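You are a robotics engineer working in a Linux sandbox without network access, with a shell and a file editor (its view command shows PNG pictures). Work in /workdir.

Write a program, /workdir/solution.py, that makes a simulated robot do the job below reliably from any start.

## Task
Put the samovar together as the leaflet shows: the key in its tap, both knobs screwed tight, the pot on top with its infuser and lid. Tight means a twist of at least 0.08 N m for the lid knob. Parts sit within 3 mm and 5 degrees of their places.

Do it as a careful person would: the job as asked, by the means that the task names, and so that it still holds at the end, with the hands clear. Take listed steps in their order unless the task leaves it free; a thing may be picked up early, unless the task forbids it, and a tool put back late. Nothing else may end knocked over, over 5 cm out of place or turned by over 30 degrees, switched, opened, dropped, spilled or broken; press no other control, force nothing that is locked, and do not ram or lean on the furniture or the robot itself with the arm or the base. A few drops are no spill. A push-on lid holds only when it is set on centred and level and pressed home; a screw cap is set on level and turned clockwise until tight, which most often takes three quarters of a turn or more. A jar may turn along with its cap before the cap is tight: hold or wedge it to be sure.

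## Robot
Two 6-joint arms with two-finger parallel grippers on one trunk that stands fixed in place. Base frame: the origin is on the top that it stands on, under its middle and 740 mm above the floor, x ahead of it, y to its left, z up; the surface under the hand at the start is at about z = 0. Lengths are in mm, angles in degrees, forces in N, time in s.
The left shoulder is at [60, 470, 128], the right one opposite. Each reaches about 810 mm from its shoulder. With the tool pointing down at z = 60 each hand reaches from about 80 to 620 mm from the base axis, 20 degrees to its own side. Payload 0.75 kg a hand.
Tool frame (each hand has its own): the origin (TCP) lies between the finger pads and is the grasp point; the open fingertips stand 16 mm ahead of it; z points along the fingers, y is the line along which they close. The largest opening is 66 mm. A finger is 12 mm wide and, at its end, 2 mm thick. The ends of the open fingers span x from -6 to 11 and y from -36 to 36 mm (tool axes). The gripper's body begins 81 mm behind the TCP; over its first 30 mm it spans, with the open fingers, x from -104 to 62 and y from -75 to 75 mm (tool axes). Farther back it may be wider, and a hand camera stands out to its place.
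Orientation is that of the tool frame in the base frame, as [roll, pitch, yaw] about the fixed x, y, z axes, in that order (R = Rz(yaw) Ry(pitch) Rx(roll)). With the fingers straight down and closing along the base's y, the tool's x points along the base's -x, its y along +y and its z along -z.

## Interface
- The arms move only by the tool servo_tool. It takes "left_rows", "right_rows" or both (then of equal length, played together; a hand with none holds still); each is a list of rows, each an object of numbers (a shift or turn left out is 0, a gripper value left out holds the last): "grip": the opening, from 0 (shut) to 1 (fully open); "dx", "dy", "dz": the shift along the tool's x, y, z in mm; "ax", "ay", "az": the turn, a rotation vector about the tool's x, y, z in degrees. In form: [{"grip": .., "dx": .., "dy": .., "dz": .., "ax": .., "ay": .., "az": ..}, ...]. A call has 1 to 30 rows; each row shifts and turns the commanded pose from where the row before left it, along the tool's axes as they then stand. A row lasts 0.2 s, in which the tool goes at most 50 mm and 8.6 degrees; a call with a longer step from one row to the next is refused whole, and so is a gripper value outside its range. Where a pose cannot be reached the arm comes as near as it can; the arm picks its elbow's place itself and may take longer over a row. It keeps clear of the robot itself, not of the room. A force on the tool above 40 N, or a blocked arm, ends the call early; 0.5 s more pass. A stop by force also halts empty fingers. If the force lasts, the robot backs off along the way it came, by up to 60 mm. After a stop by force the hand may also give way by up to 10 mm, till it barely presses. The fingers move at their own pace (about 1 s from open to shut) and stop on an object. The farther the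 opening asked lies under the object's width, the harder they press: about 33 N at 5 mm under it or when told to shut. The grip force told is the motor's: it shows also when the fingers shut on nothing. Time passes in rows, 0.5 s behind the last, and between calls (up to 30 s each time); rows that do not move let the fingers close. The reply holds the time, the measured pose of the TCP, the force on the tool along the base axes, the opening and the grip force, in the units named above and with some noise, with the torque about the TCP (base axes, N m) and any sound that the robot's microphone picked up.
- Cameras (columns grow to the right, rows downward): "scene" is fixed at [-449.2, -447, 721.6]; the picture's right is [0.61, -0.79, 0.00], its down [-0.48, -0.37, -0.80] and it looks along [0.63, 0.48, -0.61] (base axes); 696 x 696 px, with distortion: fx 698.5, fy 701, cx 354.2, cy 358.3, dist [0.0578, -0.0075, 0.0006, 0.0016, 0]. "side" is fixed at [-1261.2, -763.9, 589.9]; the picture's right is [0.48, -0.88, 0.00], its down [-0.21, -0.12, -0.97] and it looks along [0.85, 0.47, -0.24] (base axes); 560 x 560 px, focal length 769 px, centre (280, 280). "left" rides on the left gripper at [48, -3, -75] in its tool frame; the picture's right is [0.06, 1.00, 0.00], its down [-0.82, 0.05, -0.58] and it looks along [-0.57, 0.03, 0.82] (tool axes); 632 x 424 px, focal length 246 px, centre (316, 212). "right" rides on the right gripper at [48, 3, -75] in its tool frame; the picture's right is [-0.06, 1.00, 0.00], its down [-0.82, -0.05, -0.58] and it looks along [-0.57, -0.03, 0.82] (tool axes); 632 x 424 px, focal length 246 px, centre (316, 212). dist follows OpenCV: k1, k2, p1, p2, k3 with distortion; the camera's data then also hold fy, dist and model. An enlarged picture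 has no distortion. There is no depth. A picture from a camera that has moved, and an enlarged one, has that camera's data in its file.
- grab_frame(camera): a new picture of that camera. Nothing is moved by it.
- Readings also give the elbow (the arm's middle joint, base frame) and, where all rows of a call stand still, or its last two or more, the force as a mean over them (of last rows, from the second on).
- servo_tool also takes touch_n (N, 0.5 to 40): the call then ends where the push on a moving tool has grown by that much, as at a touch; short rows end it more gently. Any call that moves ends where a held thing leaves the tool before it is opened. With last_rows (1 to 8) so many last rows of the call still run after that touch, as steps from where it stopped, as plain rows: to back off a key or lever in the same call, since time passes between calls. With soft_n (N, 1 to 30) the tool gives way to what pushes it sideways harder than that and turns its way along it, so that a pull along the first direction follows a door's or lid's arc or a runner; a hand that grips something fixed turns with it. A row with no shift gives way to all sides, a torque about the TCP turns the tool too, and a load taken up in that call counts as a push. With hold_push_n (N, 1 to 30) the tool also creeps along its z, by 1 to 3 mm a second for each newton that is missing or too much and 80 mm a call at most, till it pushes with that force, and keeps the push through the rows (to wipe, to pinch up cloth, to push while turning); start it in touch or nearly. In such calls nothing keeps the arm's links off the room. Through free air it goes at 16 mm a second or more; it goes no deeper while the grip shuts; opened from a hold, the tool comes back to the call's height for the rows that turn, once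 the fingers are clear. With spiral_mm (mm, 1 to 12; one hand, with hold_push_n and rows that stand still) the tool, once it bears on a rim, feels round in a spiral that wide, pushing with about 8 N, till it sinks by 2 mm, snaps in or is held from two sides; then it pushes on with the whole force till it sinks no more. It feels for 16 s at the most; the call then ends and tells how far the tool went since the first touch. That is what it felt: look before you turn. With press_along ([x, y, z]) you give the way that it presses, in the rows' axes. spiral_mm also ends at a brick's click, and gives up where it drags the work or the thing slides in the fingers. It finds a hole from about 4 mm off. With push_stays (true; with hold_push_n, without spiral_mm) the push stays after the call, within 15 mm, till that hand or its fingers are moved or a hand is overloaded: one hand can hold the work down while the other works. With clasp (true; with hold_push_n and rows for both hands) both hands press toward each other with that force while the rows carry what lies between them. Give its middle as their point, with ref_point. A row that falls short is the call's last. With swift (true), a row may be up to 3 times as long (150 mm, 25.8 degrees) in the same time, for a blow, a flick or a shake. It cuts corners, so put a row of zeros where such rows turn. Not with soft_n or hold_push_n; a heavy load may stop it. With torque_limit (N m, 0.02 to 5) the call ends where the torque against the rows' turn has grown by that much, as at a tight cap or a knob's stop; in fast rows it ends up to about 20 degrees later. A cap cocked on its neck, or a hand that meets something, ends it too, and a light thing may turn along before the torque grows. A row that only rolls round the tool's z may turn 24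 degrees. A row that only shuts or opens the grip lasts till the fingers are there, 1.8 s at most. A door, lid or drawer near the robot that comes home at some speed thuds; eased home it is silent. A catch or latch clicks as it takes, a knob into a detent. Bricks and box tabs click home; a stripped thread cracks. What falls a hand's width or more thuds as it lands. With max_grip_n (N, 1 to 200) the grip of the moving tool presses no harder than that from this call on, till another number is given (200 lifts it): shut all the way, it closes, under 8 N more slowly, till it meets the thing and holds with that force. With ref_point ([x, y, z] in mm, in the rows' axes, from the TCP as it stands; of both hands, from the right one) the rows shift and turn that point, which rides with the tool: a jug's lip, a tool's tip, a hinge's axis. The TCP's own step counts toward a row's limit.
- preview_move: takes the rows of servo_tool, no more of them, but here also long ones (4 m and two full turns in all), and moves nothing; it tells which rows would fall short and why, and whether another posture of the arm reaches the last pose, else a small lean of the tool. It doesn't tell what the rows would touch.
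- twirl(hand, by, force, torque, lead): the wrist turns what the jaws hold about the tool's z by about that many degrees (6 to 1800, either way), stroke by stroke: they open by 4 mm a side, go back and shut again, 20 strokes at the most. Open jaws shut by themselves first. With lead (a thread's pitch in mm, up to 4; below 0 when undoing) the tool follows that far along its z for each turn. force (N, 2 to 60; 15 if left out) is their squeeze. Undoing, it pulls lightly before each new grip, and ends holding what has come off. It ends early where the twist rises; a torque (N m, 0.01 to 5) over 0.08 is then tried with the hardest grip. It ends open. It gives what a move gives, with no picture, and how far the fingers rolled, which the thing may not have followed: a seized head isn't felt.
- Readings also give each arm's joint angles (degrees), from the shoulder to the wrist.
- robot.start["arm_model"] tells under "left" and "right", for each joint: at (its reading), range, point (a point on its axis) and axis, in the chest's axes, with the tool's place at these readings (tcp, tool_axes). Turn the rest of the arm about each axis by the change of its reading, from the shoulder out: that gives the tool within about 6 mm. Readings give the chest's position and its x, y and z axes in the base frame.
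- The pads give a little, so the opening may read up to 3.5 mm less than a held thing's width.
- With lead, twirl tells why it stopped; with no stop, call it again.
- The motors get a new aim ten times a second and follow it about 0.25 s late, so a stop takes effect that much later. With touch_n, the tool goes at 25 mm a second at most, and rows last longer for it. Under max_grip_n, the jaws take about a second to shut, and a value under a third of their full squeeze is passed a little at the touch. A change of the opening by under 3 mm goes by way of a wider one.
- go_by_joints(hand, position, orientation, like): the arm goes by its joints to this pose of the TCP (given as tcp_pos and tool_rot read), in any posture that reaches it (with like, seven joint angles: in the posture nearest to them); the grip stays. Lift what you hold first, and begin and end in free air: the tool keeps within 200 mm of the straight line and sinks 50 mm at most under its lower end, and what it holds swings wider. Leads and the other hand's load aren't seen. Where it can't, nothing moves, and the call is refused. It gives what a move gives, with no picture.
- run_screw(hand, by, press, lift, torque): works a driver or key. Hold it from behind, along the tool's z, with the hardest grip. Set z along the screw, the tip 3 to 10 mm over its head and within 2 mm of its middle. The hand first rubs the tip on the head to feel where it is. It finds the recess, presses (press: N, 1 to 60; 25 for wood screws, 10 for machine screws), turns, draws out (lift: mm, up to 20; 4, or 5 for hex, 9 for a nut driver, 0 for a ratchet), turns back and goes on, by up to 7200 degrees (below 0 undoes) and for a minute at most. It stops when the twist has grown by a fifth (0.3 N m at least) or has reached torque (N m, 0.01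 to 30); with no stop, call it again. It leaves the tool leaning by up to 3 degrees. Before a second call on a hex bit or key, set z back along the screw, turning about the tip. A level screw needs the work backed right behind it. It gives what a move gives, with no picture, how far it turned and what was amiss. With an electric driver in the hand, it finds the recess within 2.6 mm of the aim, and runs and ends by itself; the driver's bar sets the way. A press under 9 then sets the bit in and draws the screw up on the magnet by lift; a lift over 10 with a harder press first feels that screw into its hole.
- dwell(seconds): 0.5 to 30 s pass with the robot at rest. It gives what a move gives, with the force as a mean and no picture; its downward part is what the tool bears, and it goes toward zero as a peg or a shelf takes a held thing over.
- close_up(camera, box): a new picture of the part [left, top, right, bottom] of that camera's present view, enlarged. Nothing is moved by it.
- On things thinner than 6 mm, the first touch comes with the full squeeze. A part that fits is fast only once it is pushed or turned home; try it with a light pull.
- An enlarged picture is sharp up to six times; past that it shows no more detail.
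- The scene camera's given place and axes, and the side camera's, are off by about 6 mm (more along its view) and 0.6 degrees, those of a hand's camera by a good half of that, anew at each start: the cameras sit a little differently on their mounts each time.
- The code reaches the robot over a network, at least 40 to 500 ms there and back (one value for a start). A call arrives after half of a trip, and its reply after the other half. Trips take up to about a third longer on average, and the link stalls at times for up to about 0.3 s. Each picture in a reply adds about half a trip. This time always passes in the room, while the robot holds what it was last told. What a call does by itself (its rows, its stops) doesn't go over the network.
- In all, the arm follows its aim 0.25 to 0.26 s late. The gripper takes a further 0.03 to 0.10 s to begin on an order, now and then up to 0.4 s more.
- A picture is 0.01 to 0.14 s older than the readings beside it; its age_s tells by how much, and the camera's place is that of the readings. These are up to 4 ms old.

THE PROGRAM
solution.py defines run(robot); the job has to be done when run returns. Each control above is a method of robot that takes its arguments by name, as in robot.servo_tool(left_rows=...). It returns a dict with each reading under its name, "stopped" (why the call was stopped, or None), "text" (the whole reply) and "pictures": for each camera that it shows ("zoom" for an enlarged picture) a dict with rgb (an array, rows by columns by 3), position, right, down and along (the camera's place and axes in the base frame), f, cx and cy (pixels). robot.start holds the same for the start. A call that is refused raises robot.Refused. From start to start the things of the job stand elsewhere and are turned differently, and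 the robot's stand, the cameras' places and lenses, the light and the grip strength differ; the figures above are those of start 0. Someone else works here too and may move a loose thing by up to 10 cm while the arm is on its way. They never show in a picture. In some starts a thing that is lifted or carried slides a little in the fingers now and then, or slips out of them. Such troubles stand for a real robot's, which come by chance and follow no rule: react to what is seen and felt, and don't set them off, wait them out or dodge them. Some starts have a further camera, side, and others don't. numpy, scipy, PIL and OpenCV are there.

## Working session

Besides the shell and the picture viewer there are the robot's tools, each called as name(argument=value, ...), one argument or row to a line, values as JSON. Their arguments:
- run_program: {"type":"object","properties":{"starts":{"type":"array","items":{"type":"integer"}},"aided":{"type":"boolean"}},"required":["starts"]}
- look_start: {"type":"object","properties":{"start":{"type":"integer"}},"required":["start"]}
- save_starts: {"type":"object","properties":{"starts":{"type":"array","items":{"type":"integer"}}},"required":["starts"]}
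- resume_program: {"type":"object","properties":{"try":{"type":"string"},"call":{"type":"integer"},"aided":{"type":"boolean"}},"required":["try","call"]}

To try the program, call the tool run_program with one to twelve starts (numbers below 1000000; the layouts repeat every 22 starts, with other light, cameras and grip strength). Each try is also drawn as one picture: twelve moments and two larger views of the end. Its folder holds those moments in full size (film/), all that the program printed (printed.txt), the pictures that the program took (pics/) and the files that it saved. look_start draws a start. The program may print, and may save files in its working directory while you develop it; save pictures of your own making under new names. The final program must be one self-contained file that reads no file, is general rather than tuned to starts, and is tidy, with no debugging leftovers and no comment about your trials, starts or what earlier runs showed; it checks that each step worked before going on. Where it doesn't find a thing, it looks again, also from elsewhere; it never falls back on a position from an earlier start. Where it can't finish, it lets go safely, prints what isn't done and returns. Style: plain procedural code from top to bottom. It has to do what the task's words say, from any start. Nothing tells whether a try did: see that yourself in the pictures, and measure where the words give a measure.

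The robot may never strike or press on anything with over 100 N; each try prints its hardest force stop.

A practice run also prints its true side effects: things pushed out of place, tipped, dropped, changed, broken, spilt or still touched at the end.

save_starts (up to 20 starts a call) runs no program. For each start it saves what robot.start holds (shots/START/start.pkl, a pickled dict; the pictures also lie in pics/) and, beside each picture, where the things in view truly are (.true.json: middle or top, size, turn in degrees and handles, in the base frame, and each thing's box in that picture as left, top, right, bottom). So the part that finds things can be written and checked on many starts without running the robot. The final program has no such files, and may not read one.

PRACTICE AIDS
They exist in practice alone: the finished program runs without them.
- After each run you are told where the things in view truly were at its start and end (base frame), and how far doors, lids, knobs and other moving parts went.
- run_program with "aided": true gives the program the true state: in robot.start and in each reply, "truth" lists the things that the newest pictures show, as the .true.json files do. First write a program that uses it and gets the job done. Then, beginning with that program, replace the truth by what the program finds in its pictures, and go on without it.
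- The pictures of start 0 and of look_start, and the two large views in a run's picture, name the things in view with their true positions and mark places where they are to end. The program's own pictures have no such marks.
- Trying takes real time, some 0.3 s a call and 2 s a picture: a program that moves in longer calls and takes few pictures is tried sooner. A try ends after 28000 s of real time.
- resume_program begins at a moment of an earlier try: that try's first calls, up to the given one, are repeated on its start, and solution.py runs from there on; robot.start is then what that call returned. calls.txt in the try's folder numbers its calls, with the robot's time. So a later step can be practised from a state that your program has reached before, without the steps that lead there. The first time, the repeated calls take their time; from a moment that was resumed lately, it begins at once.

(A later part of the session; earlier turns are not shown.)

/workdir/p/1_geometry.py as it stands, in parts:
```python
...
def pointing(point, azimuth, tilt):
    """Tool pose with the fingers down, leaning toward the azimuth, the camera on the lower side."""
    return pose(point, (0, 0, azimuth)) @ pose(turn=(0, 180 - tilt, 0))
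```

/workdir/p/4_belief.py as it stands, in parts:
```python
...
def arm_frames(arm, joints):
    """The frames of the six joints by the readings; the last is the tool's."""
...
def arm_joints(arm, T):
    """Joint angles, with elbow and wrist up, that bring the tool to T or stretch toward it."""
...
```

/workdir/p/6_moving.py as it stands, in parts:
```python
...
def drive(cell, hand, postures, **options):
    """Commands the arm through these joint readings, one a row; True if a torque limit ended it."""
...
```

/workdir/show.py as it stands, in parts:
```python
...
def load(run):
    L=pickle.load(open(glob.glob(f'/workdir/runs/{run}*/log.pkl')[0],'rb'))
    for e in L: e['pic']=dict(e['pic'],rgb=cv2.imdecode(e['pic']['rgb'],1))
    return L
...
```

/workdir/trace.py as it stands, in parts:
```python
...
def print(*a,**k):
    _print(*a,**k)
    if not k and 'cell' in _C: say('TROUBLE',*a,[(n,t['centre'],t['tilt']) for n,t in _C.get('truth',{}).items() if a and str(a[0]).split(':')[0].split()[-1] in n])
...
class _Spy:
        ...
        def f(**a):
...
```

```bash
cd /workdir && awk -F'[][]' '$2>=290 && $2<=390' runs/021_start18/trace.txt | grep -v "^\[[0-9]*\] roll" | cut -c1-130 | head -70; awk -F'[][]' '$2>=290 && $2<=390' runs/021_start18/trace.txt | grep  "^\[[0-9]*\] roll" | cut -c1-100 | awk 'NR%3==0'
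```

```text
[290]   see right right knob #114 share 0.65 sig 1.7 d [-1.  -0.8  0.5] [-2.   0.4 -0. ] 
[290] SEAT right knob [  0.2  -0.1   0.2 119.2] lean 1.2 lidyaw -0.8 TRUTH samov:197,28,0/-86/0 key:118,21,80/-86/0 lid:233,29,176
[291] travel left [210. 300. 260.] miss [ 1.7  0.9 -1.4 -0.6  0.3  0.6]
[293] travel right [238.5 -24.2 276.4] miss [ 1.7 -0.7  3.3  0.  -0.5 -0. ]
[294] gap right 31 31.0 0.0
[295]   see right right knob #115 share 0.67 sig 3.2 d [-3.2 -0.3 -1.4] [ 0.  -0.5  0.2] 
[296] settle 1 miss [-1.  -1.6  7.5 -0.   0.4 -0.1]
[298]   see right right knob #116 share 0.68 sig 1.4 d [-0.9 -0.5 -1.4] [ 0.6  0.  -0. ] 
[300] settle 2 miss [-0.2 -0.2 -2.3  0.1  0.3  0.2]
[304] settle 3 miss [-0.3 -0.2  0.1  0.   0.  -0.1]
[305] gap right 0 20.5 33.0
[307] ROLL  70.0 0.052 fz 7 lid -3 knob 283
[308] ROLL  164.5 0.032 fz 2 lid -4 knob 189
[310] gap right 31 31.3 0.0
[313]   see right right knob #117 share 0.72 sig 0.9 d [-1.7  0.2 -1.4] [ 0.5 -0.3 -0. ] 
[314]   see right lid #118 share 0.53 sig 1.8 d [ 2.4  0.3 -1.4] [ 0.1 -0.4 -2.6] 
[316] settle 2 miss [ 0.3 -0.6 -1.2  0.2 -0.3  0.2]
[317] gap right 0 20.7 32.6
[319] ROLL  71.2 -0.01 fz 10 lid -5 knob 318
[320] ROLL  164.7 0.044 fz 10 lid -5 knob 224
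[322] gap right 31 31.4 0.0
[325]   see right right knob #119 share 0.66 sig 0.9 d [-0.5 -0.2 -1.6] [0.4 0.3 0. ] 
[326]   see right lid #120 share 0.57 sig 1.2 d [0.6 0.1 0.3] [ 0.  -0.3 -1. ] 
[329] settle 3 miss [ 0.6 -0.2 -0.9 -0.  -0.   0.2]
[330] gap right 0 20.3 33.2
[332] ROLL  71.9 0.078 fz 3 lid -6 knob 353
[333] ROLL  165.0 0.018 fz 5 lid -5 knob 258
[335] gap right 31 30.6 0.0
[338]   see right right knob #121 share 0.68 sig 1.0 d [-1.8  0.7 -1.1] [-0.1 -0.5 -0.1] 
[339]   see right lid #122 share 0.55 sig 1.5 d [ 0.5 -0.   0.2] [-0.  -0.1 -1.2] 
[341] settle 2 miss [ 0.2 -0.3 -0.7 -0.   0.3  0.3]
[342] gap right 0 20.7 32.5
[344] ROLL  -14.9 0.05 fz 13 lid -6 knob 114
[345] ROLL  130.2 0.076 fz 11 lid -6 knob 329
[346] ROLL  164.7 0.038 fz 6 lid -6 knob 294
[348] gap right 31 30.5 0.0
[351]   see right right knob #123 share 0.64 sig 1.1 d [-1.  -0.1 -1. ] [ 0.7 -0.5 -0.1] 
[352]   see right lid #124 share 0.57 sig 1.1 d [ 0.1 -0.2  0.3] [-0.  -0.1 -0.5] 
[362] settle 10 miss [ 0.1 -0.1  1.1 -0.1 -0.3 -0.1]
[363] gap right 0 20.5 33.2
[365] ROLL  -72.5 0.038 fz 0 lid -7 knob 208
[366] !! servo_tool stopped in row 17 (right hand): the torque grew by the amount asked; the commanded pose is now the measured on
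[366] ROLL STOP -24.7 -0.084 fz 0 lid -8 knob 162
[380] gap right 31 30.6 0.0
[382] travel right [218.7   4.3 310.7] miss [  1.3   2.5 -12.3   0.1  -1.3   0.8]
[382]   unseen right body
[383]   see right tap #125 share 0.62 sig 1.6 d [ 4.1 -1.9 -3.4] [-0.2 -0.3  2.5] 
[384]   see right lid #126 share 0.52 sig 2.1 d [ 1.7  0.5 -0.1] [0.4 0.1 2.4] 
[385]   see right left knob #127 share 0.18 sig 2.8 d [ 0.2 -3.6  1. ] [-2.7 -0.9 -0.1] 
[385]   see right left knob #128 share 0.62 sig 2.2 d [ 9.   0.3 -1.6] [-0.9  0.8 -1.4] 
[386]   see right right knob #129 share 0.13 sig 1.9 d [-0.1  1.3  3.3] [ 1.4 -0.2  0.2] 
[386]   see right right knob #130 share 0.21 sig 2.4 d [ 5.6 -4.1  4.8] [-3.7 -2.   0.5] 
[386] LID [ 0.3  0.8  1.6  0.1  0.3 -2.7] [([197.0, 28.0, 92.0], -86.0), ([118.0, 22.0, 110.0], -86.0), ([234.0, 30.0, 198.0], -98
[387]   see right lid #131 share 0.52 sig 2.8 d [-6.8  0.8 -0.2] [0.1 0.6 0.1] 
[387]   unseen left lid
[388]   see right right knob #132 share 0.74 sig 3.8 d [-7.2 -0.8 -1.7] [-2.3 -1.3 -0.2] 
[388]   unseen left right knob
[388] SEAT right knob [ 0.2 -6.8 -1.7 -2.8] lean 2.1 lidyaw -2.7 TRUTH samov:197,28,0/-86/0 key:118,22,80/-86/0 lid:234,30,176/-98
[388] TROUBLE right knob: it does not sit right [('lid knob7', [226.0, -25.0, 200.0], 0), ('lid knob8', [242.0, 86.0, 200.0], 0)]
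[389] travel right [236.6 -25.  276.2] miss [ 1.2  0.1  5.1 -0.2 -0.7  0.6]
[390] gap right 31 30.6 0.1
[369] roll  -23.1 0.13 fz -2 lid -10 knob 162
[372] roll  -20.5 0.18 fz -2 lid -11 knob 160
[375] roll  -17.6 0.144 fz 2 lid -13 knob 160
[378] roll  -14.3 0.209 fz -9 lid -13 knob 157
```

```bash
cd /workdir && awk -F'[][]' '$2>=273 && $2<=367' runs/021_start20/trace.txt | grep -v "^\[[0-9]*\] roll" | cut -c1-130 | head -70; awk -F'[][]' '$2>=273 && $2<=367' runs/021_start20/trace.txt | grep  "^\[[0-9]*\] roll" | cut -c1-100 | awk 'NR%3==0'
```

```text
[273]   see right left knob #100 share 0.72 sig 1.7 d [ 0.4  1.7 -1.2] [-1.   1.7  0. ] 
[273] SEAT left knob [  0.4  -1.1  -0.  110.4] lean 0.7 lidyaw 0.2 TRUTH samov:226,-7,0/-88/0 key:146,-9,80/93/0 lid:262,-4,176/-8
[274] travel right [ 210. -300.  260.] miss [ 4.6 -0.9 -3.4  0.3  0.   0.5]
[275] travel left [260.1  53.9 275.3] miss [-0.5 -0.  -6.5  0.1  0.7  0.1]
[276] gap left 31 30.6 0.1
[277]   see left left knob #101 share 0.70 sig 1.3 d [-0.4  0.7  2.1] [-0.1 -0.6  0. ] 
[277] settle 0 miss [-0.6 -0.1  2.1  0.4  0.9  0. ]
[279]   see left left knob #102 share 0.74 sig 0.8 d [ 0.2 -0.   0.8] [ 0.  -0.2 -0. ] 
[279] settle 0 miss [-1.1  0.4 -3.1  0.4  1.   0. ]
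[285] settle 5 miss [ 0.4 -0.2  0.6 -0.2 -0.1 -0.1]
[286] gap left 0 20.1 33.3
[288] ROLL  68.1 0.036 fz 9 lid 2 knob 274
[289] ROLL  164.5 0.039 fz 7 lid 2 knob 177
[291] gap left 31 30.5 0.0
[294]   see left left knob #103 share 0.70 sig 0.2 d [ 0.2  0.5 -0.3] [-0.  -0.1  0. ] 
[295]   see left lid #104 share 0.53 sig 0.8 d [1.2 0.1 0.1] [0.1 0.  1.4] 
[297] settle 2 miss [ 0.3 -0.4 -0.9 -0.3 -0.5  0.6]
[298] gap left 0 20.4 33.1
[300] ROLL  71.6 0.037 fz 16 lid 2 knob 305
[301] ROLL  164.3 0.017 fz 5 lid 2 knob 212
[303] gap left 31 30.4 0.0
[306]   see left left knob #105 share 0.69 sig 0.4 d [-0.6  0.2 -0.8] [-0.1  0.1  0. ] 
[307]   see left lid #106 share 0.53 sig 0.5 d [ 0.1 -0.   0.6] [-0.1 -0.1  0. ] 
[310] settle 3 miss [-0.7 -0.4  0.2 -0.2  0.   0.2]
[311] gap left 0 20.7 32.9
[313] ROLL  71.9 0.043 fz 12 lid 2 knob 341
[314] ROLL  164.6 0.026 fz 19 lid 2 knob 249
[316] gap left 31 30.6 0.0
[319]   see left left knob #107 share 0.69 sig 0.5 d [-0.6  0.1 -1.1] [ 0.2 -0.1  0. ] 
[320]   see left lid #108 share 0.54 sig 0.9 d [0.3 0.1 0.7] [-0.1 -0.2  0.3] 
[321] settle 1 miss [ 0.4  0.9 -0.3 -0.  -0.1  0.3]
[322] gap left 0 20.5 32.6
[324] ROLL  -15.1 0.035 fz 14 lid 2 knob 104
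[325] ROLL  129.9 0.029 fz 9 lid 2 knob 319
[326] ROLL  164.4 0.035 fz 5 lid 2 knob 285
[328] gap left 31 30.4 0.0
[331]   see left left knob #109 share 0.68 sig 1.4 d [ 0.6 -0.2 -2. ] [-1.  -0.7  0. ] 
[332]   see left lid #110 share 0.52 sig 1.1 d [-0.3  0.5  0.4] [ 0.2  0.1 -0.1] 
[332]   see left lid #111 share 0.52 sig 0.3 d [-0.3  0.5  0.4] [ 0.2  0.1 -0.1] 
[338] settle 6 miss [-0.3 -0.7 -1.   0.   0.2 -0.1]
[339] gap left 0 20.4 32.9
[341] ROLL  -72.7 0.081 fz 0 lid 3 knob 197
[342] !! servo_tool stopped in row 15 (left hand): the torque grew by the amount asked; the commanded pose is now the measured one
[342] ROLL STOP -30.7 -0.056 fz 0 lid 3 knob 155
[358] gap left 31 30.3 0.1
[360] travel left [246.2  23.4 310.5] miss [  1.5  -1.4 -10.    0.   -1.1   0.7]
[361]   see left body #112 share 0.46 sig 2.3 d [-1.1 -3.6 -2. ] [-0.6  0.6 -1.4] 
[361]   see left body #113 share 0.48 sig 1.5 d [3.4 2.  0.9] [ 2.  -3.1  0.3] 
[362]   see left tap #114 share 0.62 sig 1.3 d [ 0.2 -0.8 -2.3] [ 0.2 -0.4  0.1] 
[363]   see left lid #115 share 0.30 sig 1.8 d [0.6 1.6 0.8] [-0.1  0.4 -1.2] 
[363]   see left lid #116 share 0.38 sig 2.5 d [-3.9  3.5  3.9] [-0.1  1.4 -1.6] 
[364]   see left left knob #117 share 0.66 sig 3.9 d [ 0.3  3.1 10.3] [ 0.5  0.  -1.7] 
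[364] LID [-1.2 -0.3  1.6  0.1 -0.1 -0.1] [([227.0, -6.0, 92.0], -87.0), ([147.0, -10.0, 110.0], 94.0), ([260.0, -2.0, 201.0], -89
[365]   see left lid #118 share 0.35 sig 3.4 d [-4.4  1.6  2.5] [-0.   1.  -0.1] 
[365]   see left lid #119 share 0.43 sig 2.1 d [-4.5  2.1  3. ] [ 1.3  2.9 -1.3] 
[366]   see right lid #120 share 0.54 sig 9.3 d [-4.9 -1.2  1.3] [ 1.5  2.7 -1.1] 
[367]   see left left knob #121 share 0.66 sig 2.7 d [0.9 1.1 6.1] [ 2.8  2.4 -0.1] 
[367]   unseen right left knob
[367] SEAT left knob [-1.1 -0.3  3.3 -1.5] lean 3.8 lidyaw -1.3 TRUTH samov:227,-6,0/-87/0 key:147,-10,80/94/0 lid:260,-2,171/-89/
[367] TROUBLE left knob: it does not sit right [('lid knob7', [258.0, 54.0, 206.0], 5), ('lid knob8', [76.0, 289.0, 18.0], 0)]
[345] roll  -28.8 0.149 fz -7 lid 1 knob 155
[348] roll  -26.2 0.197 fz 5 lid 0 knob 154
[351] roll  -23.0 0.186 fz 2 lid 0 knob 151
[354] roll  -20.2 0.155 fz 1 lid 0 knob 148
```

```bash
cd /workdir && cat > t22.py <<'E'
import sys,pickle,numpy as np,importlib.util
np.set_printoptions(precision=2,suppress=True,linewidth=200)
src=''.join(open('p/'+f).read() for f in sorted(__import__('os').listdir('p')) if f[0].isdigit()); exec(src)
run,st,a,b=sys.argv[1],sys.argv[2],int(sys.argv[3]),int(sys.argv[4])
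D=pickle.load(open(f'runs/{run}_start{st}/drive.pkl','rb'))
S=pickle.load(open(f'shots/{st}/start.pkl','rb')) if int(st)<40 else pickle.load(open('shots/0/start.pkl','rb'))
for d in D:
    if a<=d['call']<=b:
        arm=dict(shoulder=np.add(S['arm_model'][d['hand']]['point'][1],S['chest position']))
        print(d['call'],d['hand'][0],d['n'],'cmd',arm_frames(arm,d['cmd'])[-1][:3,3].round(1),'is',arm_frames(arm,d['q'])[-1][:3,3].round(1),'lead',d['cmd']-d['q'],'f',np.array(d['f']).round(0),'tq',d['tq'][2])
E
python t22.py 021 20 321 360; python t22.py 021 18 341 381
```

```text
321 l 3 cmd [258.5  54.9 223.7] is [258.   55.5 220.5] lead [ 0.07  0.17 -0.87 -0.13  0.57  0.29] f [ 0. -1.  3.] tq -0.02
323 l 3 cmd [258.5  54.7 215.9] is [257.8  55.6 219.7] lead [ 0.11  0.76 -0.43 -0.18  0.38  0.31] f [ 2. -6. 19.] tq 0.01
324 l 30 cmd [258.5  54.7 215.9] is [258.3  54.5 219.2] lead [ 0.08  0.77 -0.54 -0.11  0.82  0.59] f [ 2. -4. 14.] tq 0.03
325 l 30 cmd [258.5  54.7 215.9] is [257.5  55.3 218.8] lead [ 0.06  0.73 -0.57  0.04  0.53  0.59] f [-2.  2.  9.] tq 0.03
326 l 8 cmd [258.5  54.7 215.9] is [257.7  55.6 218.7] lead [ 0.03  0.69 -0.52  0.03  0.41  0.63] f [-4.  7.  5.] tq 0.04
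327 l 2 cmd [258.5  54.9 223.7] is [257.7  55.5 218.8] lead [ 0.03  0.16 -1.2   0.04  0.81  0.02] f [-4.  9.  0.] tq 0.04
330 l 45 cmd [258.5  54.9 223.7] is [257.9  55.2 214.2] lead [ 0.09 -0.36 -1.28 -0.1   0.74  0.07] f [-1.  2. -1.] tq -0.01
333 l 3 cmd [258.6  54.9 230.1] is [257.9  55.3 214.7] lead [ 0.08 -0.84 -1.68 -0.05  0.79  0.26] f [-1.  3. -3.] tq -0.01
334 l 3 cmd [257.8  55.1 236. ] is [258.3  54.4 217.5] lead [-0.04 -1.39 -1.42  0.06  0.68  0.23] f [-1.  2. -4.] tq 0.04
335 l 3 cmd [257.1  55.8 236.2] is [258.1  54.2 217.9] lead [-0.09 -1.61 -1.05  0.14  0.58  0.17] f [ 1. -1. -2.] tq 0.02
336 l 3 cmd [256.7  56.4 236.1] is [258.   54.4 218. ] lead [-0.15 -1.68 -0.9   0.26  0.55  0.15] f [ 3. -6.  1.] tq 0.02
337 l 3 cmd [256.5  56.7 236.7] is [257.8  54.6 217.6] lead [ 0.01 -1.82 -0.87 -0.08  0.51  0.15] f [  6. -11.   4.] tq 0.01
338 l 3 cmd [256.4  57.  237.6] is [257.   54.5 218.4] lead [ 0.11 -1.85 -0.85 -0.11  0.47  0.16] f [ 4. -9.  3.] tq -0.02
340 l 3 cmd [256.7  56.3 228.1] is [257.2  54.9 218.5] lead [ 0.1  -0.97 -0.34 -0.18  0.25  0.21] f [  5. -10.   9.] tq 0.01
341 l 30 cmd [256.7  56.3 228.1] is [257.2  55.  218.4] lead [ 0.07 -0.81 -0.61 -0.13  0.52  0.29] f [ 1. -1.  0.] tq 0.08
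342 l 30 cmd [257.4  54.9 218.3] is [257.4  54.9 218.3] lead [0. 0. 0. 0. 0. 0.] f [-0.  0. -0.] tq -0.06
343 l 2 cmd [256.7  56.3 228.1] is [257.4  54.9 219.6] lead [-0.   -0.82 -0.36  0.01  0.36  0.81] f [-1.  2. -3.] tq 0.07
344 l 2 cmd [256.7  56.3 228.1] is [257.9  54.9 221.3] lead [-0.07 -0.83 -0.03  0.04  0.14  0.75] f [-2.  3. -7.] tq 0.07
345 l 2 cmd [256.7  56.3 228.1] is [258.   54.9 221.5] lead [-0.08 -0.86  0.05  0.04  0.07  1.04] f [ 0. -1. -7.] tq 0.15
346 l 2 cmd [256.7  56.3 228.1] is [258.   54.9 221.7] lead [-0.06 -0.8   0.01 -0.01  0.13  1.35] f [ 2. -4. -2.] tq 0.17
347 l 2 cmd [256.7  56.3 228.1] is [258.2  55.1 221.8] lead [-0.13 -0.77 -0.02  0.08  0.15  1.09] f [ 2. -2. -3.] tq 0.16
348 l 2 cmd [256.7  56.3 228.1] is [258.5  54.8 221.6] lead [-0.11 -0.73 -0.13 -0.01  0.37  1.5 ] f [  6. -10.   5.] tq 0.19
349 l 2 cmd [256.7  56.3 228.1] is [258.5  54.9 221.6] lead [-0.16 -0.69 -0.18  0.09  0.41  1.36] f [ 5. -8.  1.] tq 0.16
350 l 2 cmd [256.7  56.3 228.1] is [258.6  54.9 221.6] lead [-0.15 -0.65 -0.25  0.05  0.5   1.36] f [ 5. -8.  2.] tq 0.14
351 l 2 cmd [256.7  56.3 228.1] is [258.6  54.9 221.6] lead [-0.16 -0.67 -0.22  0.05  0.46  1.26] f [ 6. -8.  2.] tq 0.18
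352 l 2 cmd [256.7  56.3 228.1] is [258.6  55.  221.7] lead [-0.15 -0.6  -0.31  0.02  0.54  1.16] f [ 4. -9.  2.] tq 0.16
353 l 2 cmd [256.7  56.3 228.1] is [258.7  55.3 221.9] lead [-0.19 -0.65 -0.19  0.06  0.36  1.12] f [ 6. -9.  2.] tq 0.15
354 l 2 cmd [256.7  56.3 228.1] is [258.8  55.  221.9] lead [-0.17 -0.66 -0.17  0.02  0.43  1.44] f [ 5. -9.  1.] tq 0.15
355 l 2 cmd [256.7  56.3 228.1] is [259.   55.1 222.1] lead [-0.19 -0.61 -0.22 -0.01  0.49  1.52] f [ 5. -9.  2.] tq 0.21
356 l 2 cmd [256.7  56.3 228.1] is [259.3  55.9 222.9] lead [-0.28 -0.58 -0.11  0.03  0.24  1.84] f [ 2. -0. -5.] tq 0.3
357 l 2 cmd [256.4  57.  237.6] is [257.5  57.2 227.6] lead [-0.16 -0.85 -0.62  0.07  0.12  0.15] f [-2.  4. -7.] tq -0.01
359 l 12 cmd [256.9  56.9 284.3] is [256.2  59.  288.6] lead [-0.14  0.75 -0.35  0.27  0.13  0.31] f [-6. 10. -7.] tq -0.05
360 l 10 cmd [244.9  24.5 309.6] is [247.5  21.8 300.1] lead [-0.15 -1.14  0.03 -0.02 -0.03  0.53] f [  4. -11.   6.] tq 0.01
341 r 3 cmd [235.  -35.7 220.3] is [234.2 -36.1 222.7] lead [-0.12  0.73 -0.69  0.11  0.67  0.09] f [-1. -3. -1.] tq -0.01
343 r 3 cmd [235.4 -34.8 211.3] is [234.2 -36.2 222.6] lead [-0.11  1.17  0.35  0.1  -0.25 -0.  ] f [ 3.  6. 17.] tq -0.01
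344 r 30 cmd [235.4 -34.8 211.3] is [234.5 -35.3 221.9] lead [-0.18  1.46 -0.23  0.27  0.6   0.32] f [ 3.  6. 13.] tq 0.06
345 r 30 cmd [235.4 -34.8 211.3] is [235.  -36.3 221.7] lead [-0.06  1.47 -0.3   0.23  0.45  0.23] f [ 1.  0. 11.] tq 0.06
346 r 8 cmd [235.4 -34.8 211.3] is [234.5 -36.3 221.7] lead [-0.04  1.45 -0.27  0.05  0.35  0.26] f [-1. -5.  6.] tq 0.02
347 r 2 cmd [235.  -35.7 220.3] is [234.3 -37.1 222.2] lead [-0.06  0.69 -0.73  0.11  0.43 -0.07] f [2. 2. 2.] tq 0.05
350 r 45 cmd [235.  -35.7 220.3] is [234.3 -37.1 222.1] lead [-0.06  0.63 -0.65  0.12  0.34 -0.27] f [-1. -3. -1.] tq 0.02
353 r 3 cmd [235.9 -34.6 221.3] is [235.2 -36.7 221.6] lead [-0.04  0.43 -0.64  0.15  0.04 -0.24] f [1. 1. 2.] tq 0.0
354 r 3 cmd [233.8 -34.4 223.1] is [234.8 -35.  221.4] lead [ 0.03  0.14 -0.54  0.26  0.43 -0.17] f [3. 5. 3.] tq 0.05
355 r 3 cmd [232.4 -35.2 224.9] is [233.9 -34.9 221.5] lead [ 0.04 -0.25 -0.25  0.28  0.32 -0.22] f [3. 5. 3.] tq 0.01
356 r 3 cmd [231.7 -35.9 225.4] is [232.7 -35.6 219.3] lead [-0.07 -0.42 -0.5   0.39  0.38 -0.32] f [3. 7. 3.] tq 0.03
357 r 3 cmd [232.3 -36.3 227.4] is [232.3 -35.3 217.7] lead [-0.2  -0.62 -0.9   0.39  0.67 -0.25] f [ 5. 11.  5.] tq -0.03
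358 r 3 cmd [233.  -36.6 231.5] is [232.3 -35.3 218. ] lead [-0.27 -0.95 -1.12  0.32  0.66 -0.08] f [2. 6. 0.] tq 0.0
359 r 3 cmd [233.5 -37.1 235.1] is [232.2 -35.8 220.4] lead [-0.32 -1.2  -0.95  0.27  0.31  0.05] f [-1. -1. -5.] tq -0.03
360 r 3 cmd [234.3 -36.9 236.3] is [232.8 -36.  221.1] lead [-0.35 -1.33 -0.85  0.34  0.04 -0.11] f [ 2.  6. -0.] tq 0.04
361 r 3 cmd [234.1 -36.8 236.8] is [233.1 -34.9 222.3] lead [-0.31 -1.36 -0.67  0.26  0.21 -0.18] f [3. 8. 1.] tq -0.02
362 r 3 cmd [233.8 -38.2 236.1] is [233.  -36.  223.7] lead [-0.3  -1.03 -0.78  0.25  0.54 -0.21] f [ 6. 14.  5.] tq 0.01
364 r 3 cmd [234.4 -36.7 225.3] is [233.4 -36.3 223.4] lead [-0.22  0.17 -0.63  0.22  0.57 -0.27] f [ 5. 12. 10.] tq 0.0
365 r 30 cmd [234.4 -36.7 225.3] is [233.3 -36.7 223.2] lead [-0.2   0.22 -0.76  0.19  0.59  0.3 ] f [2. 4. 0.] tq 0.05
366 r 30 cmd [232.8 -36.2 223. ] is [232.8 -36.2 223. ] lead [0. 0. 0. 0. 0. 0.] f [-3. -4.  0.] tq -0.1
367 r 2 cmd [234.4 -36.7 225.3] is [233.  -36.2 223.1] lead [-0.21  0.22 -0.77  0.07  0.69  1.18] f [-3. -3.  0.] tq 0.03
368 r 2 cmd [234.4 -36.7 225.3] is [232.4 -36.3 224.7] lead [-0.21  0.26 -0.54 -0.06  0.44  1.13] f [-5. -9. -3.] tq 0.09
369 r 2 cmd [234.4 -36.7 225.3] is [232.1 -36.3 225.4] lead [-0.22  0.19 -0.3  -0.14  0.19  1.4 ] f [-6. -8. -2.] tq 0.12
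370 r 2 cmd [234.4 -36.7 225.3] is [231.6 -36.1 225.5] lead [-0.19  0.19 -0.28 -0.36  0.17  1.38] f [-3. -2. -0.] tq 0.13
371 r 2 cmd [234.4 -36.7 225.3] is [231.  -35.9 225.4] lead [-0.22  0.21 -0.34 -0.48  0.22  1.74] f [-4. -2.  0.] tq 0.11
372 r 2 cmd [234.4 -36.7 225.3] is [230.9 -36.1 225.5] lead [-0.22  0.25 -0.39 -0.48  0.21  1.73] f [-4. -4. -2.] tq 0.16
373 r 2 cmd [234.4 -36.7 225.3] is [230.5 -35.8 225.5] lead [-0.27  0.22 -0.34 -0.49  0.19  1.47] f [-4. -5. -1.] tq 0.16
374 r 2 cmd [234.4 -36.7 225.3] is [230.5 -35.7 225.4] lead [-0.28  0.18 -0.29 -0.49  0.16  1.56] f [-3. -1.  1.] tq 0.19
375 r 2 cmd [234.4 -36.7 225.3] is [230.6 -35.3 225.4] lead [-0.27  0.12 -0.19 -0.52  0.18  1.86] f [1. 6. 2.] tq 0.17
376 r 2 cmd [234.4 -36.7 225.3] is [230.3 -35.7 225.9] lead [-0.3   0.13 -0.11 -0.5  -0.02  1.72] f [-6. -7. -9.] tq 0.17
377 r 2 cmd [234.4 -36.7 225.3] is [230.2 -35.2 225.8] lead [-0.35  0.13 -0.13 -0.45  0.12  1.48] f [-2. -0. -3.] tq 0.18
378 r 2 cmd [234.4 -36.7 225.3] is [229.9 -35.4 225.9] lead [-0.39  0.09 -0.05 -0.43 -0.04  1.53] f [-6. -8. -9.] tq 0.19
379 r 2 cmd [233.8 -38.2 236.1] is [230.1 -36.7 229.2] lead [-0.37 -0.4  -0.73 -0.27  0.31  0.48] f [-5. -6. -8.] tq 0.06
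381 r 12 cmd [235.8 -38.7 284.7] is [233.4 -40.4 289.4] lead [-0.08  0.82 -0.43 -0.26  0.11  0.61] f [ -6. -13.  -9.] tq -0.01
```

```bash
cd /workdir && ls runs/020_start12; cut -c1-220 runs/020_start12/printed.txt | head -70; ls *.py dev* 2>/dev/null | tr '\n' ' '; grep -E "plan left right knob" runs/021_start*/trace.txt | cut -c1-150
```

```text
calls.txt
film
film.png
pics
prev.pkl
printed.txt
solution.py
{'stopped': None, 'text': 'every row is in reach', 'every row is in reach': '', 'truth': [{'name': 'brass samovar', 'centre': [203.0, 32.0, 92.0], 'size': [223.0, 231.0, 183.0], 'yaw': -87.0, 'tilt': 0, 'foot_top_z': [0.
{'stopped': None, 'text': "left hand would fall short: row 1 (row 1: the arm would meet the robot's body; short by 47.0 mm and 13.0 degrees; no clear posture reaches the last pose from here)", 'left hand would fall short
{'stopped': None, 'text': 'every row is in reach', 'every row is in reach': '', 'truth': [{'name': 'brass samovar', 'centre': [203.0, 32.0, 92.0], 'size': [223.0, 231.0, 183.0], 'yaw': -87.0, 'tilt': 0, 'foot_top_z': [0.
dev.py dev.py mock.py sh2.py show.py solution.py t1.py t10.py t11.py t12.py t13.py t14.py t15.py t16.py t17.py t18.py t19.py t2.py t20.py t21.py t22.py t3.py t4.py t5.py t6.py t7.py t8.py t9.py tools_m.py trace.py v1.py v2.py runs/021_start12/trace.txt:[270] plan left right knob tilt 30 joints [-89.2   3.9 135.1  -4.2  70.3   3.1]
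runs/021_start12/trace.txt:[280] plan left right knob tilt 30 joints [-96.7   3.4 135.7   0.6  70.1   7.3]
runs/021_start12/trace.txt:[299] plan left right knob tilt 30 joints [-82.4   3.2 135.9  -7.7  70.1  -4. ]
runs/021_start12/trace.txt:[310] plan left right knob tilt 30 joints [-104.     2.6  136.6    4.8   69.7   12. ]
runs/021_start12/trace.txt:[318] plan left right knob tilt 30 joints [-75.    2.1 137.  -12.   69.4  -9.4]
runs/021_start15/trace.txt:[299] plan left right knob tilt 25 joints [-89.7   1.4 135.9  -1.3  67.3   1.4]
runs/021_start16/trace.txt:[254] plan left right knob tilt 30 joints [-86.3   4.3 134.1  -0.4  71.2   4. ]
runs/021_start16/trace.txt:[263] plan left right knob tilt 10 joints [-53.4  -6.8 138.3  -1.   58.4   7.1]
runs/021_start17/trace.txt:[329] plan left right knob tilt 25 joints [-89.4   0.8 135.9  -1.2  68.6   1.6]
runs/021_start18/trace.txt:[246] plan left right knob tilt 20 joints [-77.3  -1.4 136.9   1.3  64.3  -0.3]
runs/021_start19/trace.txt:[270] plan left right knob tilt 20 joints [-89.    0.2 135.   -0.9  65.1   2.5]
runs/021_start20/trace.txt:[394] plan left right knob tilt -20 joints [-100.8    1.1  133.6   15.5   60.5 -141.1]
runs/021_start21/trace.txt:[263] plan left right knob tilt 25 joints [-84.4   0.8 135.8  -2.4  67.4   2.4]
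runs/021_start4/trace.txt:[290] plan left right knob tilt 25 joints [-101.6    1.3  135.8    2.5   66.2    0.9]
runs/021_start7/trace.txt:[251] plan left right knob tilt 20 joints [-96.7   2.4 134.   -1.1  63.8  -4. ]
runs/021_start9/trace.txt:[263] plan left right knob tilt 20 joints [-97.1  -0.1 135.1  -1.2  63.7   6.5]
```

```bash
cd /workdir && tail -32 runs/020_start12/solution.py; python - <<'E'
import pickle
P=pickle.load(open('runs/020_start12/prev.pkl','rb'))
print(len(P)); print(P[:3] if isinstance(P,list) else list(P.items())[:3])
E
grep -h "robot's body" runs/021_start*/trace.txt | wc -l; grep -c "robot's body" runs/021_start*/trace.txt; python - <<'E'
import pickle,numpy as np
for s in range(22):
    S=pickle.load(open(f'/workdir/shots/{s}/start.pkl','rb')); print(s,np.add(S['arm_model']['left']['point'][1],S['chest position']).round(0),end='; ')
print(S['arm_model']['left']['range'])
E
```

```text
                merit = min(margin, 10) - 4 * rank - abs(aside) / 6 - farther / 6
                if margin > 0 and merit > best_merit:
                    best, best_merit = T, merit
    return best


def park(cell, hand):
    goal = pointing((210, 300 * SIDE[hand], 260), -48 * SIDE[hand], 0)
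    if abs(joints_for(cell, hand, goal) - cell[hand]['joints']).max() > 4:
        travel(cell, hand, goal)


import pickle
def run(robot):
    cell=new_cell(robot); out=[]
    for hand in ('left',):
        arm=cell[hand]
        drive(cell,hand,paced(arm,[arm['joints'],joints_for(cell,hand,pointing((60,270,150),-90,0))],40))
        for az in (-90,-60,-120,0,90,180,45):
          for tilt in (-45,-35,-25,-15,0,15,30):
            for z in (18,60):
                lo,hi=40,260; txt=''
                for _ in range(6):
                    d=(lo+hi)/2; T=pointing((60,470-d,z),az,tilt)
                    if ease(cell,hand,arm_joints(arm,T))<-40: lo=d; continue
                    r=robot.preview_move(left_rows=[dict(zip(('dx','dy','dz','ax','ay','az'),between(arm['command'],T).tolist()))])
                    bad='short' in r['text'] and 'no row' not in r['text'].lower()
                    out.append((az,tilt,z,d,r['text']))
                    if len(out)<4: print(r)
                    if 'short by' in r['text']: lo=d
                    else: hi=d
    pickle.dump(out,open('prev.pkl','wb'))
588
[(-90, -45, 18, 150.0, 'every row is in reach'), (-90, -45, 18, 95.0, "left hand would fall short: row 1 (row 1: the arm would meet the robot's body; short by 47.0 mm and 13.0 degrees; no clear posture reaches the last pose from here)"), (-90, -45, 18, 122.5, 'every row is in reach')]
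23
runs/021_start12/trace.txt:22
runs/021_start15/trace.txt:0
runs/021_start16/trace.txt:0
runs/021_start17/trace.txt:1
runs/021_start18/trace.txt:0
runs/021_start19/trace.txt:0
runs/021_start20/trace.txt:0
runs/021_start21/trace.txt:0
runs/021_start3/trace.txt:0
runs/021_start4/trace.txt:0
runs/021_start7/trace.txt:0
runs/021_start9/trace.txt:0
0 [ 60. 470. 128.]; 1 [ 60. 470. 128.]; 2 [ 60. 470. 128.]; 3 [ 60. 470. 128.]; 4 [ 60. 470. 128.]; 5 [ 60. 470. 128.]; 6 [ 60. 470. 128.]; 7 [ 60. 470. 128.]; 8 [ 60. 470. 128.]; 9 [ 60. 470. 128.]; 10 [ 60. 470. 128.]; 11 [ 60. 470. 128.]; 12 [ 60. 470. 128.]; 13 [ 60. 470. 128.]; 14 [ 60. 470. 128.]; 15 [ 60. 470. 128.]; 16 [ 60. 470. 128.]; 17 [ 60. 470. 128.]; 18 [ 60. 470. 128.]; 19 [ 60. 470. 128.]; 20 [ 60. 470. 128.]; 21 [ 60. 470. 128.]; [[-175.0, 175.0], [-104.0, 70.0], [0.0, 0.0], [2.0, 178.0], [-175.0, 175.0], [-105.0, 126.0], [-175.0, 175.0]]
```

```bash
cd /workdir && python - <<'E'
import pickle,numpy as np,os,re
src=''.join(open('p/'+f).read() for f in sorted(os.listdir('p')) if f[0].isdigit()); exec(src)
np.set_printoptions(precision=0,suppress=True,linewidth=200)
P=pickle.load(open('runs/020_start12/prev.pkl','rb'))
arm=dict(shoulder=np.array([60,470,128.]))
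R={}
for az,t,z,d,tx in P:
    k=(az,t,z); R.setdefault(k,[None,None,''])
    if 'short by' in tx:
        if R[k][0] is None or d>R[k][0]: R[k][0]=d; R[k][2]=re.search(r'row 1: ([^;]*)',tx).group(1)[:40]
    elif R[k][1] is None or d<R[k][1]: R[k][1]=d
for (az,t,z),(lo,hi,why) in R.items():
    if z==18 and hi: print(az,t,z,round(hi),why,arm_joints(arm,pointing((60,470-hi,z),az,t)), pointing((0,0,0),az,t)[:3,2]*100)
E
```

```text
-90 -45 18 112 the arm would meet the robot's body [-90.  19. 130.   0.  76.  -0.] [ -0.  71. -71.]
-90 -35 18 112 the arm would meet the robot's body [-90.  11. 135.  -0.  70.  -0.] [ -0.  57. -82.]
-90 -25 18 116 the arm would meet the robot's body [-90.   2. 139.  -0.  64.  -0.] [ -0.  42. -91.]
-90 -15 18 119 the arm would meet the robot's body [-90.  -6. 143.  -0.  57.   0.] [ -0.  26. -97.]
-90 0 18 136 the arm would meet the robot's body [-90. -16. 149.  -0.  47.  -0.] [   0.   -0. -100.]
-90 15 18 191 the arm would meet the robot's body [-90. -13. 149.  -0.  29.   0.] [  0. -26. -97.]
-90 30 18 205 the arm would meet the robot's body [-90. -17. 157.   0.  10.  -0.] [  0. -50. -87.]
-60 -45 18 122 the arm would meet the robot's body [-74.  19. 130. -10.  75.  -7.] [-35.  61. -71.]
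-60 -35 18 122 the arm would meet the robot's body [-76.  11. 134.  -9.  69.  -9.] [-29.  50. -82.]
-60 -25 18 129 the arm would meet the robot's body [-78.   4. 138.  -9.  63. -13.] [-21.  37. -91.]
-60 -15 18 140 the arm would meet the robot's body [-82.  -3. 141.  -7.  56. -18.] [-13.  22. -97.]
-60 0 18 150 the arm would meet the robot's body [-90. -12. 146.   0.  46. -30.] [   0.   -0. -100.]
-60 15 18 181 the arm would meet the robot's body [-101.  -13.  149.   18.   34.  -54.] [ 13. -22. -97.]
-60 30 18 191 the arm would meet the robot's body [-115.  -13.  155.   52.   31.  -99.] [ 25. -43. -87.]
-120 -45 18 133 the arm would meet the robot's body [-105.   21.  128.   11.   76.    8.] [ 35.  61. -71.]
-120 -35 18 136 the arm would meet the robot's body [-104.   13.  132.   10.   70.   10.] [ 29.  50. -82.]
-120 -25 18 136 the arm would meet the robot's body [-101.    5.  136.    9.   63.   13.] [ 21.  37. -91.]
-120 -15 18 147 the arm would meet the robot's body [-98.  -1. 139.   7.  56.  18.] [ 13.  22. -97.]
-120 0 18 160 the arm would meet the robot's body [-90. -10. 145.  -0.  45.  30.] [  -0.   -0. -100.]
-120 15 18 174 the arm would meet the robot's body [-79. -15. 150. -17.  35.  55.] [-13. -22. -97.]
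-120 30 18 195 the arm would meet the robot's body [-65. -13. 154. -53.  31.  99.] [-25. -43. -87.]
0 -45 18 171 the arm would meet the robot's body [-50.  15. 137. -37.  66. -24.] [-71.   0. -71.]
0 -35 18 171 the arm would meet the robot's body [-56.   7. 139. -33.  60. -32.] [-57.   0. -82.]
0 -25 18 171 the arm would meet the robot's body [-64.   1. 141. -28.  54. -44.] [-42.   0. -91.]
0 -15 18 171 the arm would meet the robot's body [-73.  -4. 142. -19.  48. -59.] [-26.   0. -97.]
0 0 18 171 the arm would meet the robot's body [-90.  -8. 143.   0.  45. -90.] [   0.    0. -100.]
0 15 18 184 the arm would meet the robot's body [-106.   -2.  140.   20.   48. -120.] [ 26.   0. -97.]
0 30 18 184 the arm would meet the robot's body [-118.    6.  138.   32.   56. -141.] [ 50.   0. -87.]
90 -15 18 236 the arm would meet the robot's body [ -90.   -3.  141.   -0.   27. -180.] [ -0. -26. -97.]
180 -45 18 181 the arm would meet the robot's body [-128.   16.  135.   38.   66.   25.] [ 71.  -0. -71.]
180 -35 18 181 the arm would meet the robot's body [-122.    9.  137.   34.   59.   33.] [ 57.  -0. -82.]
180 -25 18 181 the arm would meet the robot's body [-115.    2.  139.   29.   53.   45.] [ 42.  -0. -91.]
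180 -15 18 184 the arm would meet the robot's body [-106.   -2.  140.   20.   48.   60.] [ 26.  -0. -97.]
180 0 18 171 the arm would meet the robot's body [-90.  -8. 143.  -0.  45.  90.] [  -0.    0. -100.]
180 15 18 167 the arm would meet the robot's body [-73.  -5. 143. -19.  49. 121.] [-26.   0. -97.]
180 30 18 171 the arm would meet the robot's body [-60.   4. 140. -31.  57. 142.] [-50.   0. -87.]
45 -45 18 219 the arm would meet the robot's body [-50.   6. 150. -71.  48. -34.] [-50. -50. -71.]
45 -35 18 212 the arm would meet the robot's body [-58.  -2. 149. -59.  41. -54.] [-41. -41. -82.]
45 -25 18 202 the arm would meet the robot's body [-67.  -7. 148. -41.  36. -79.] [-30. -30. -91.]
45 -15 18 188 the arm would meet the robot's body [ -76.   -9.  146.  -21.   37. -105.] [-18. -18. -97.]
45 0 18 174 the arm would meet the robot's body [ -90.   -7.  142.    0.   44. -135.] [   0.    0. -100.]
45 15 18 164 the arm would meet the robot's body [-100.    1.  137.   10.   55. -152.] [ 18.  18. -97.]
45 30 18 153 the arm would meet the robot's body [-107.   10.  133.   15.   65. -162.] [ 35.  35. -87.]
```

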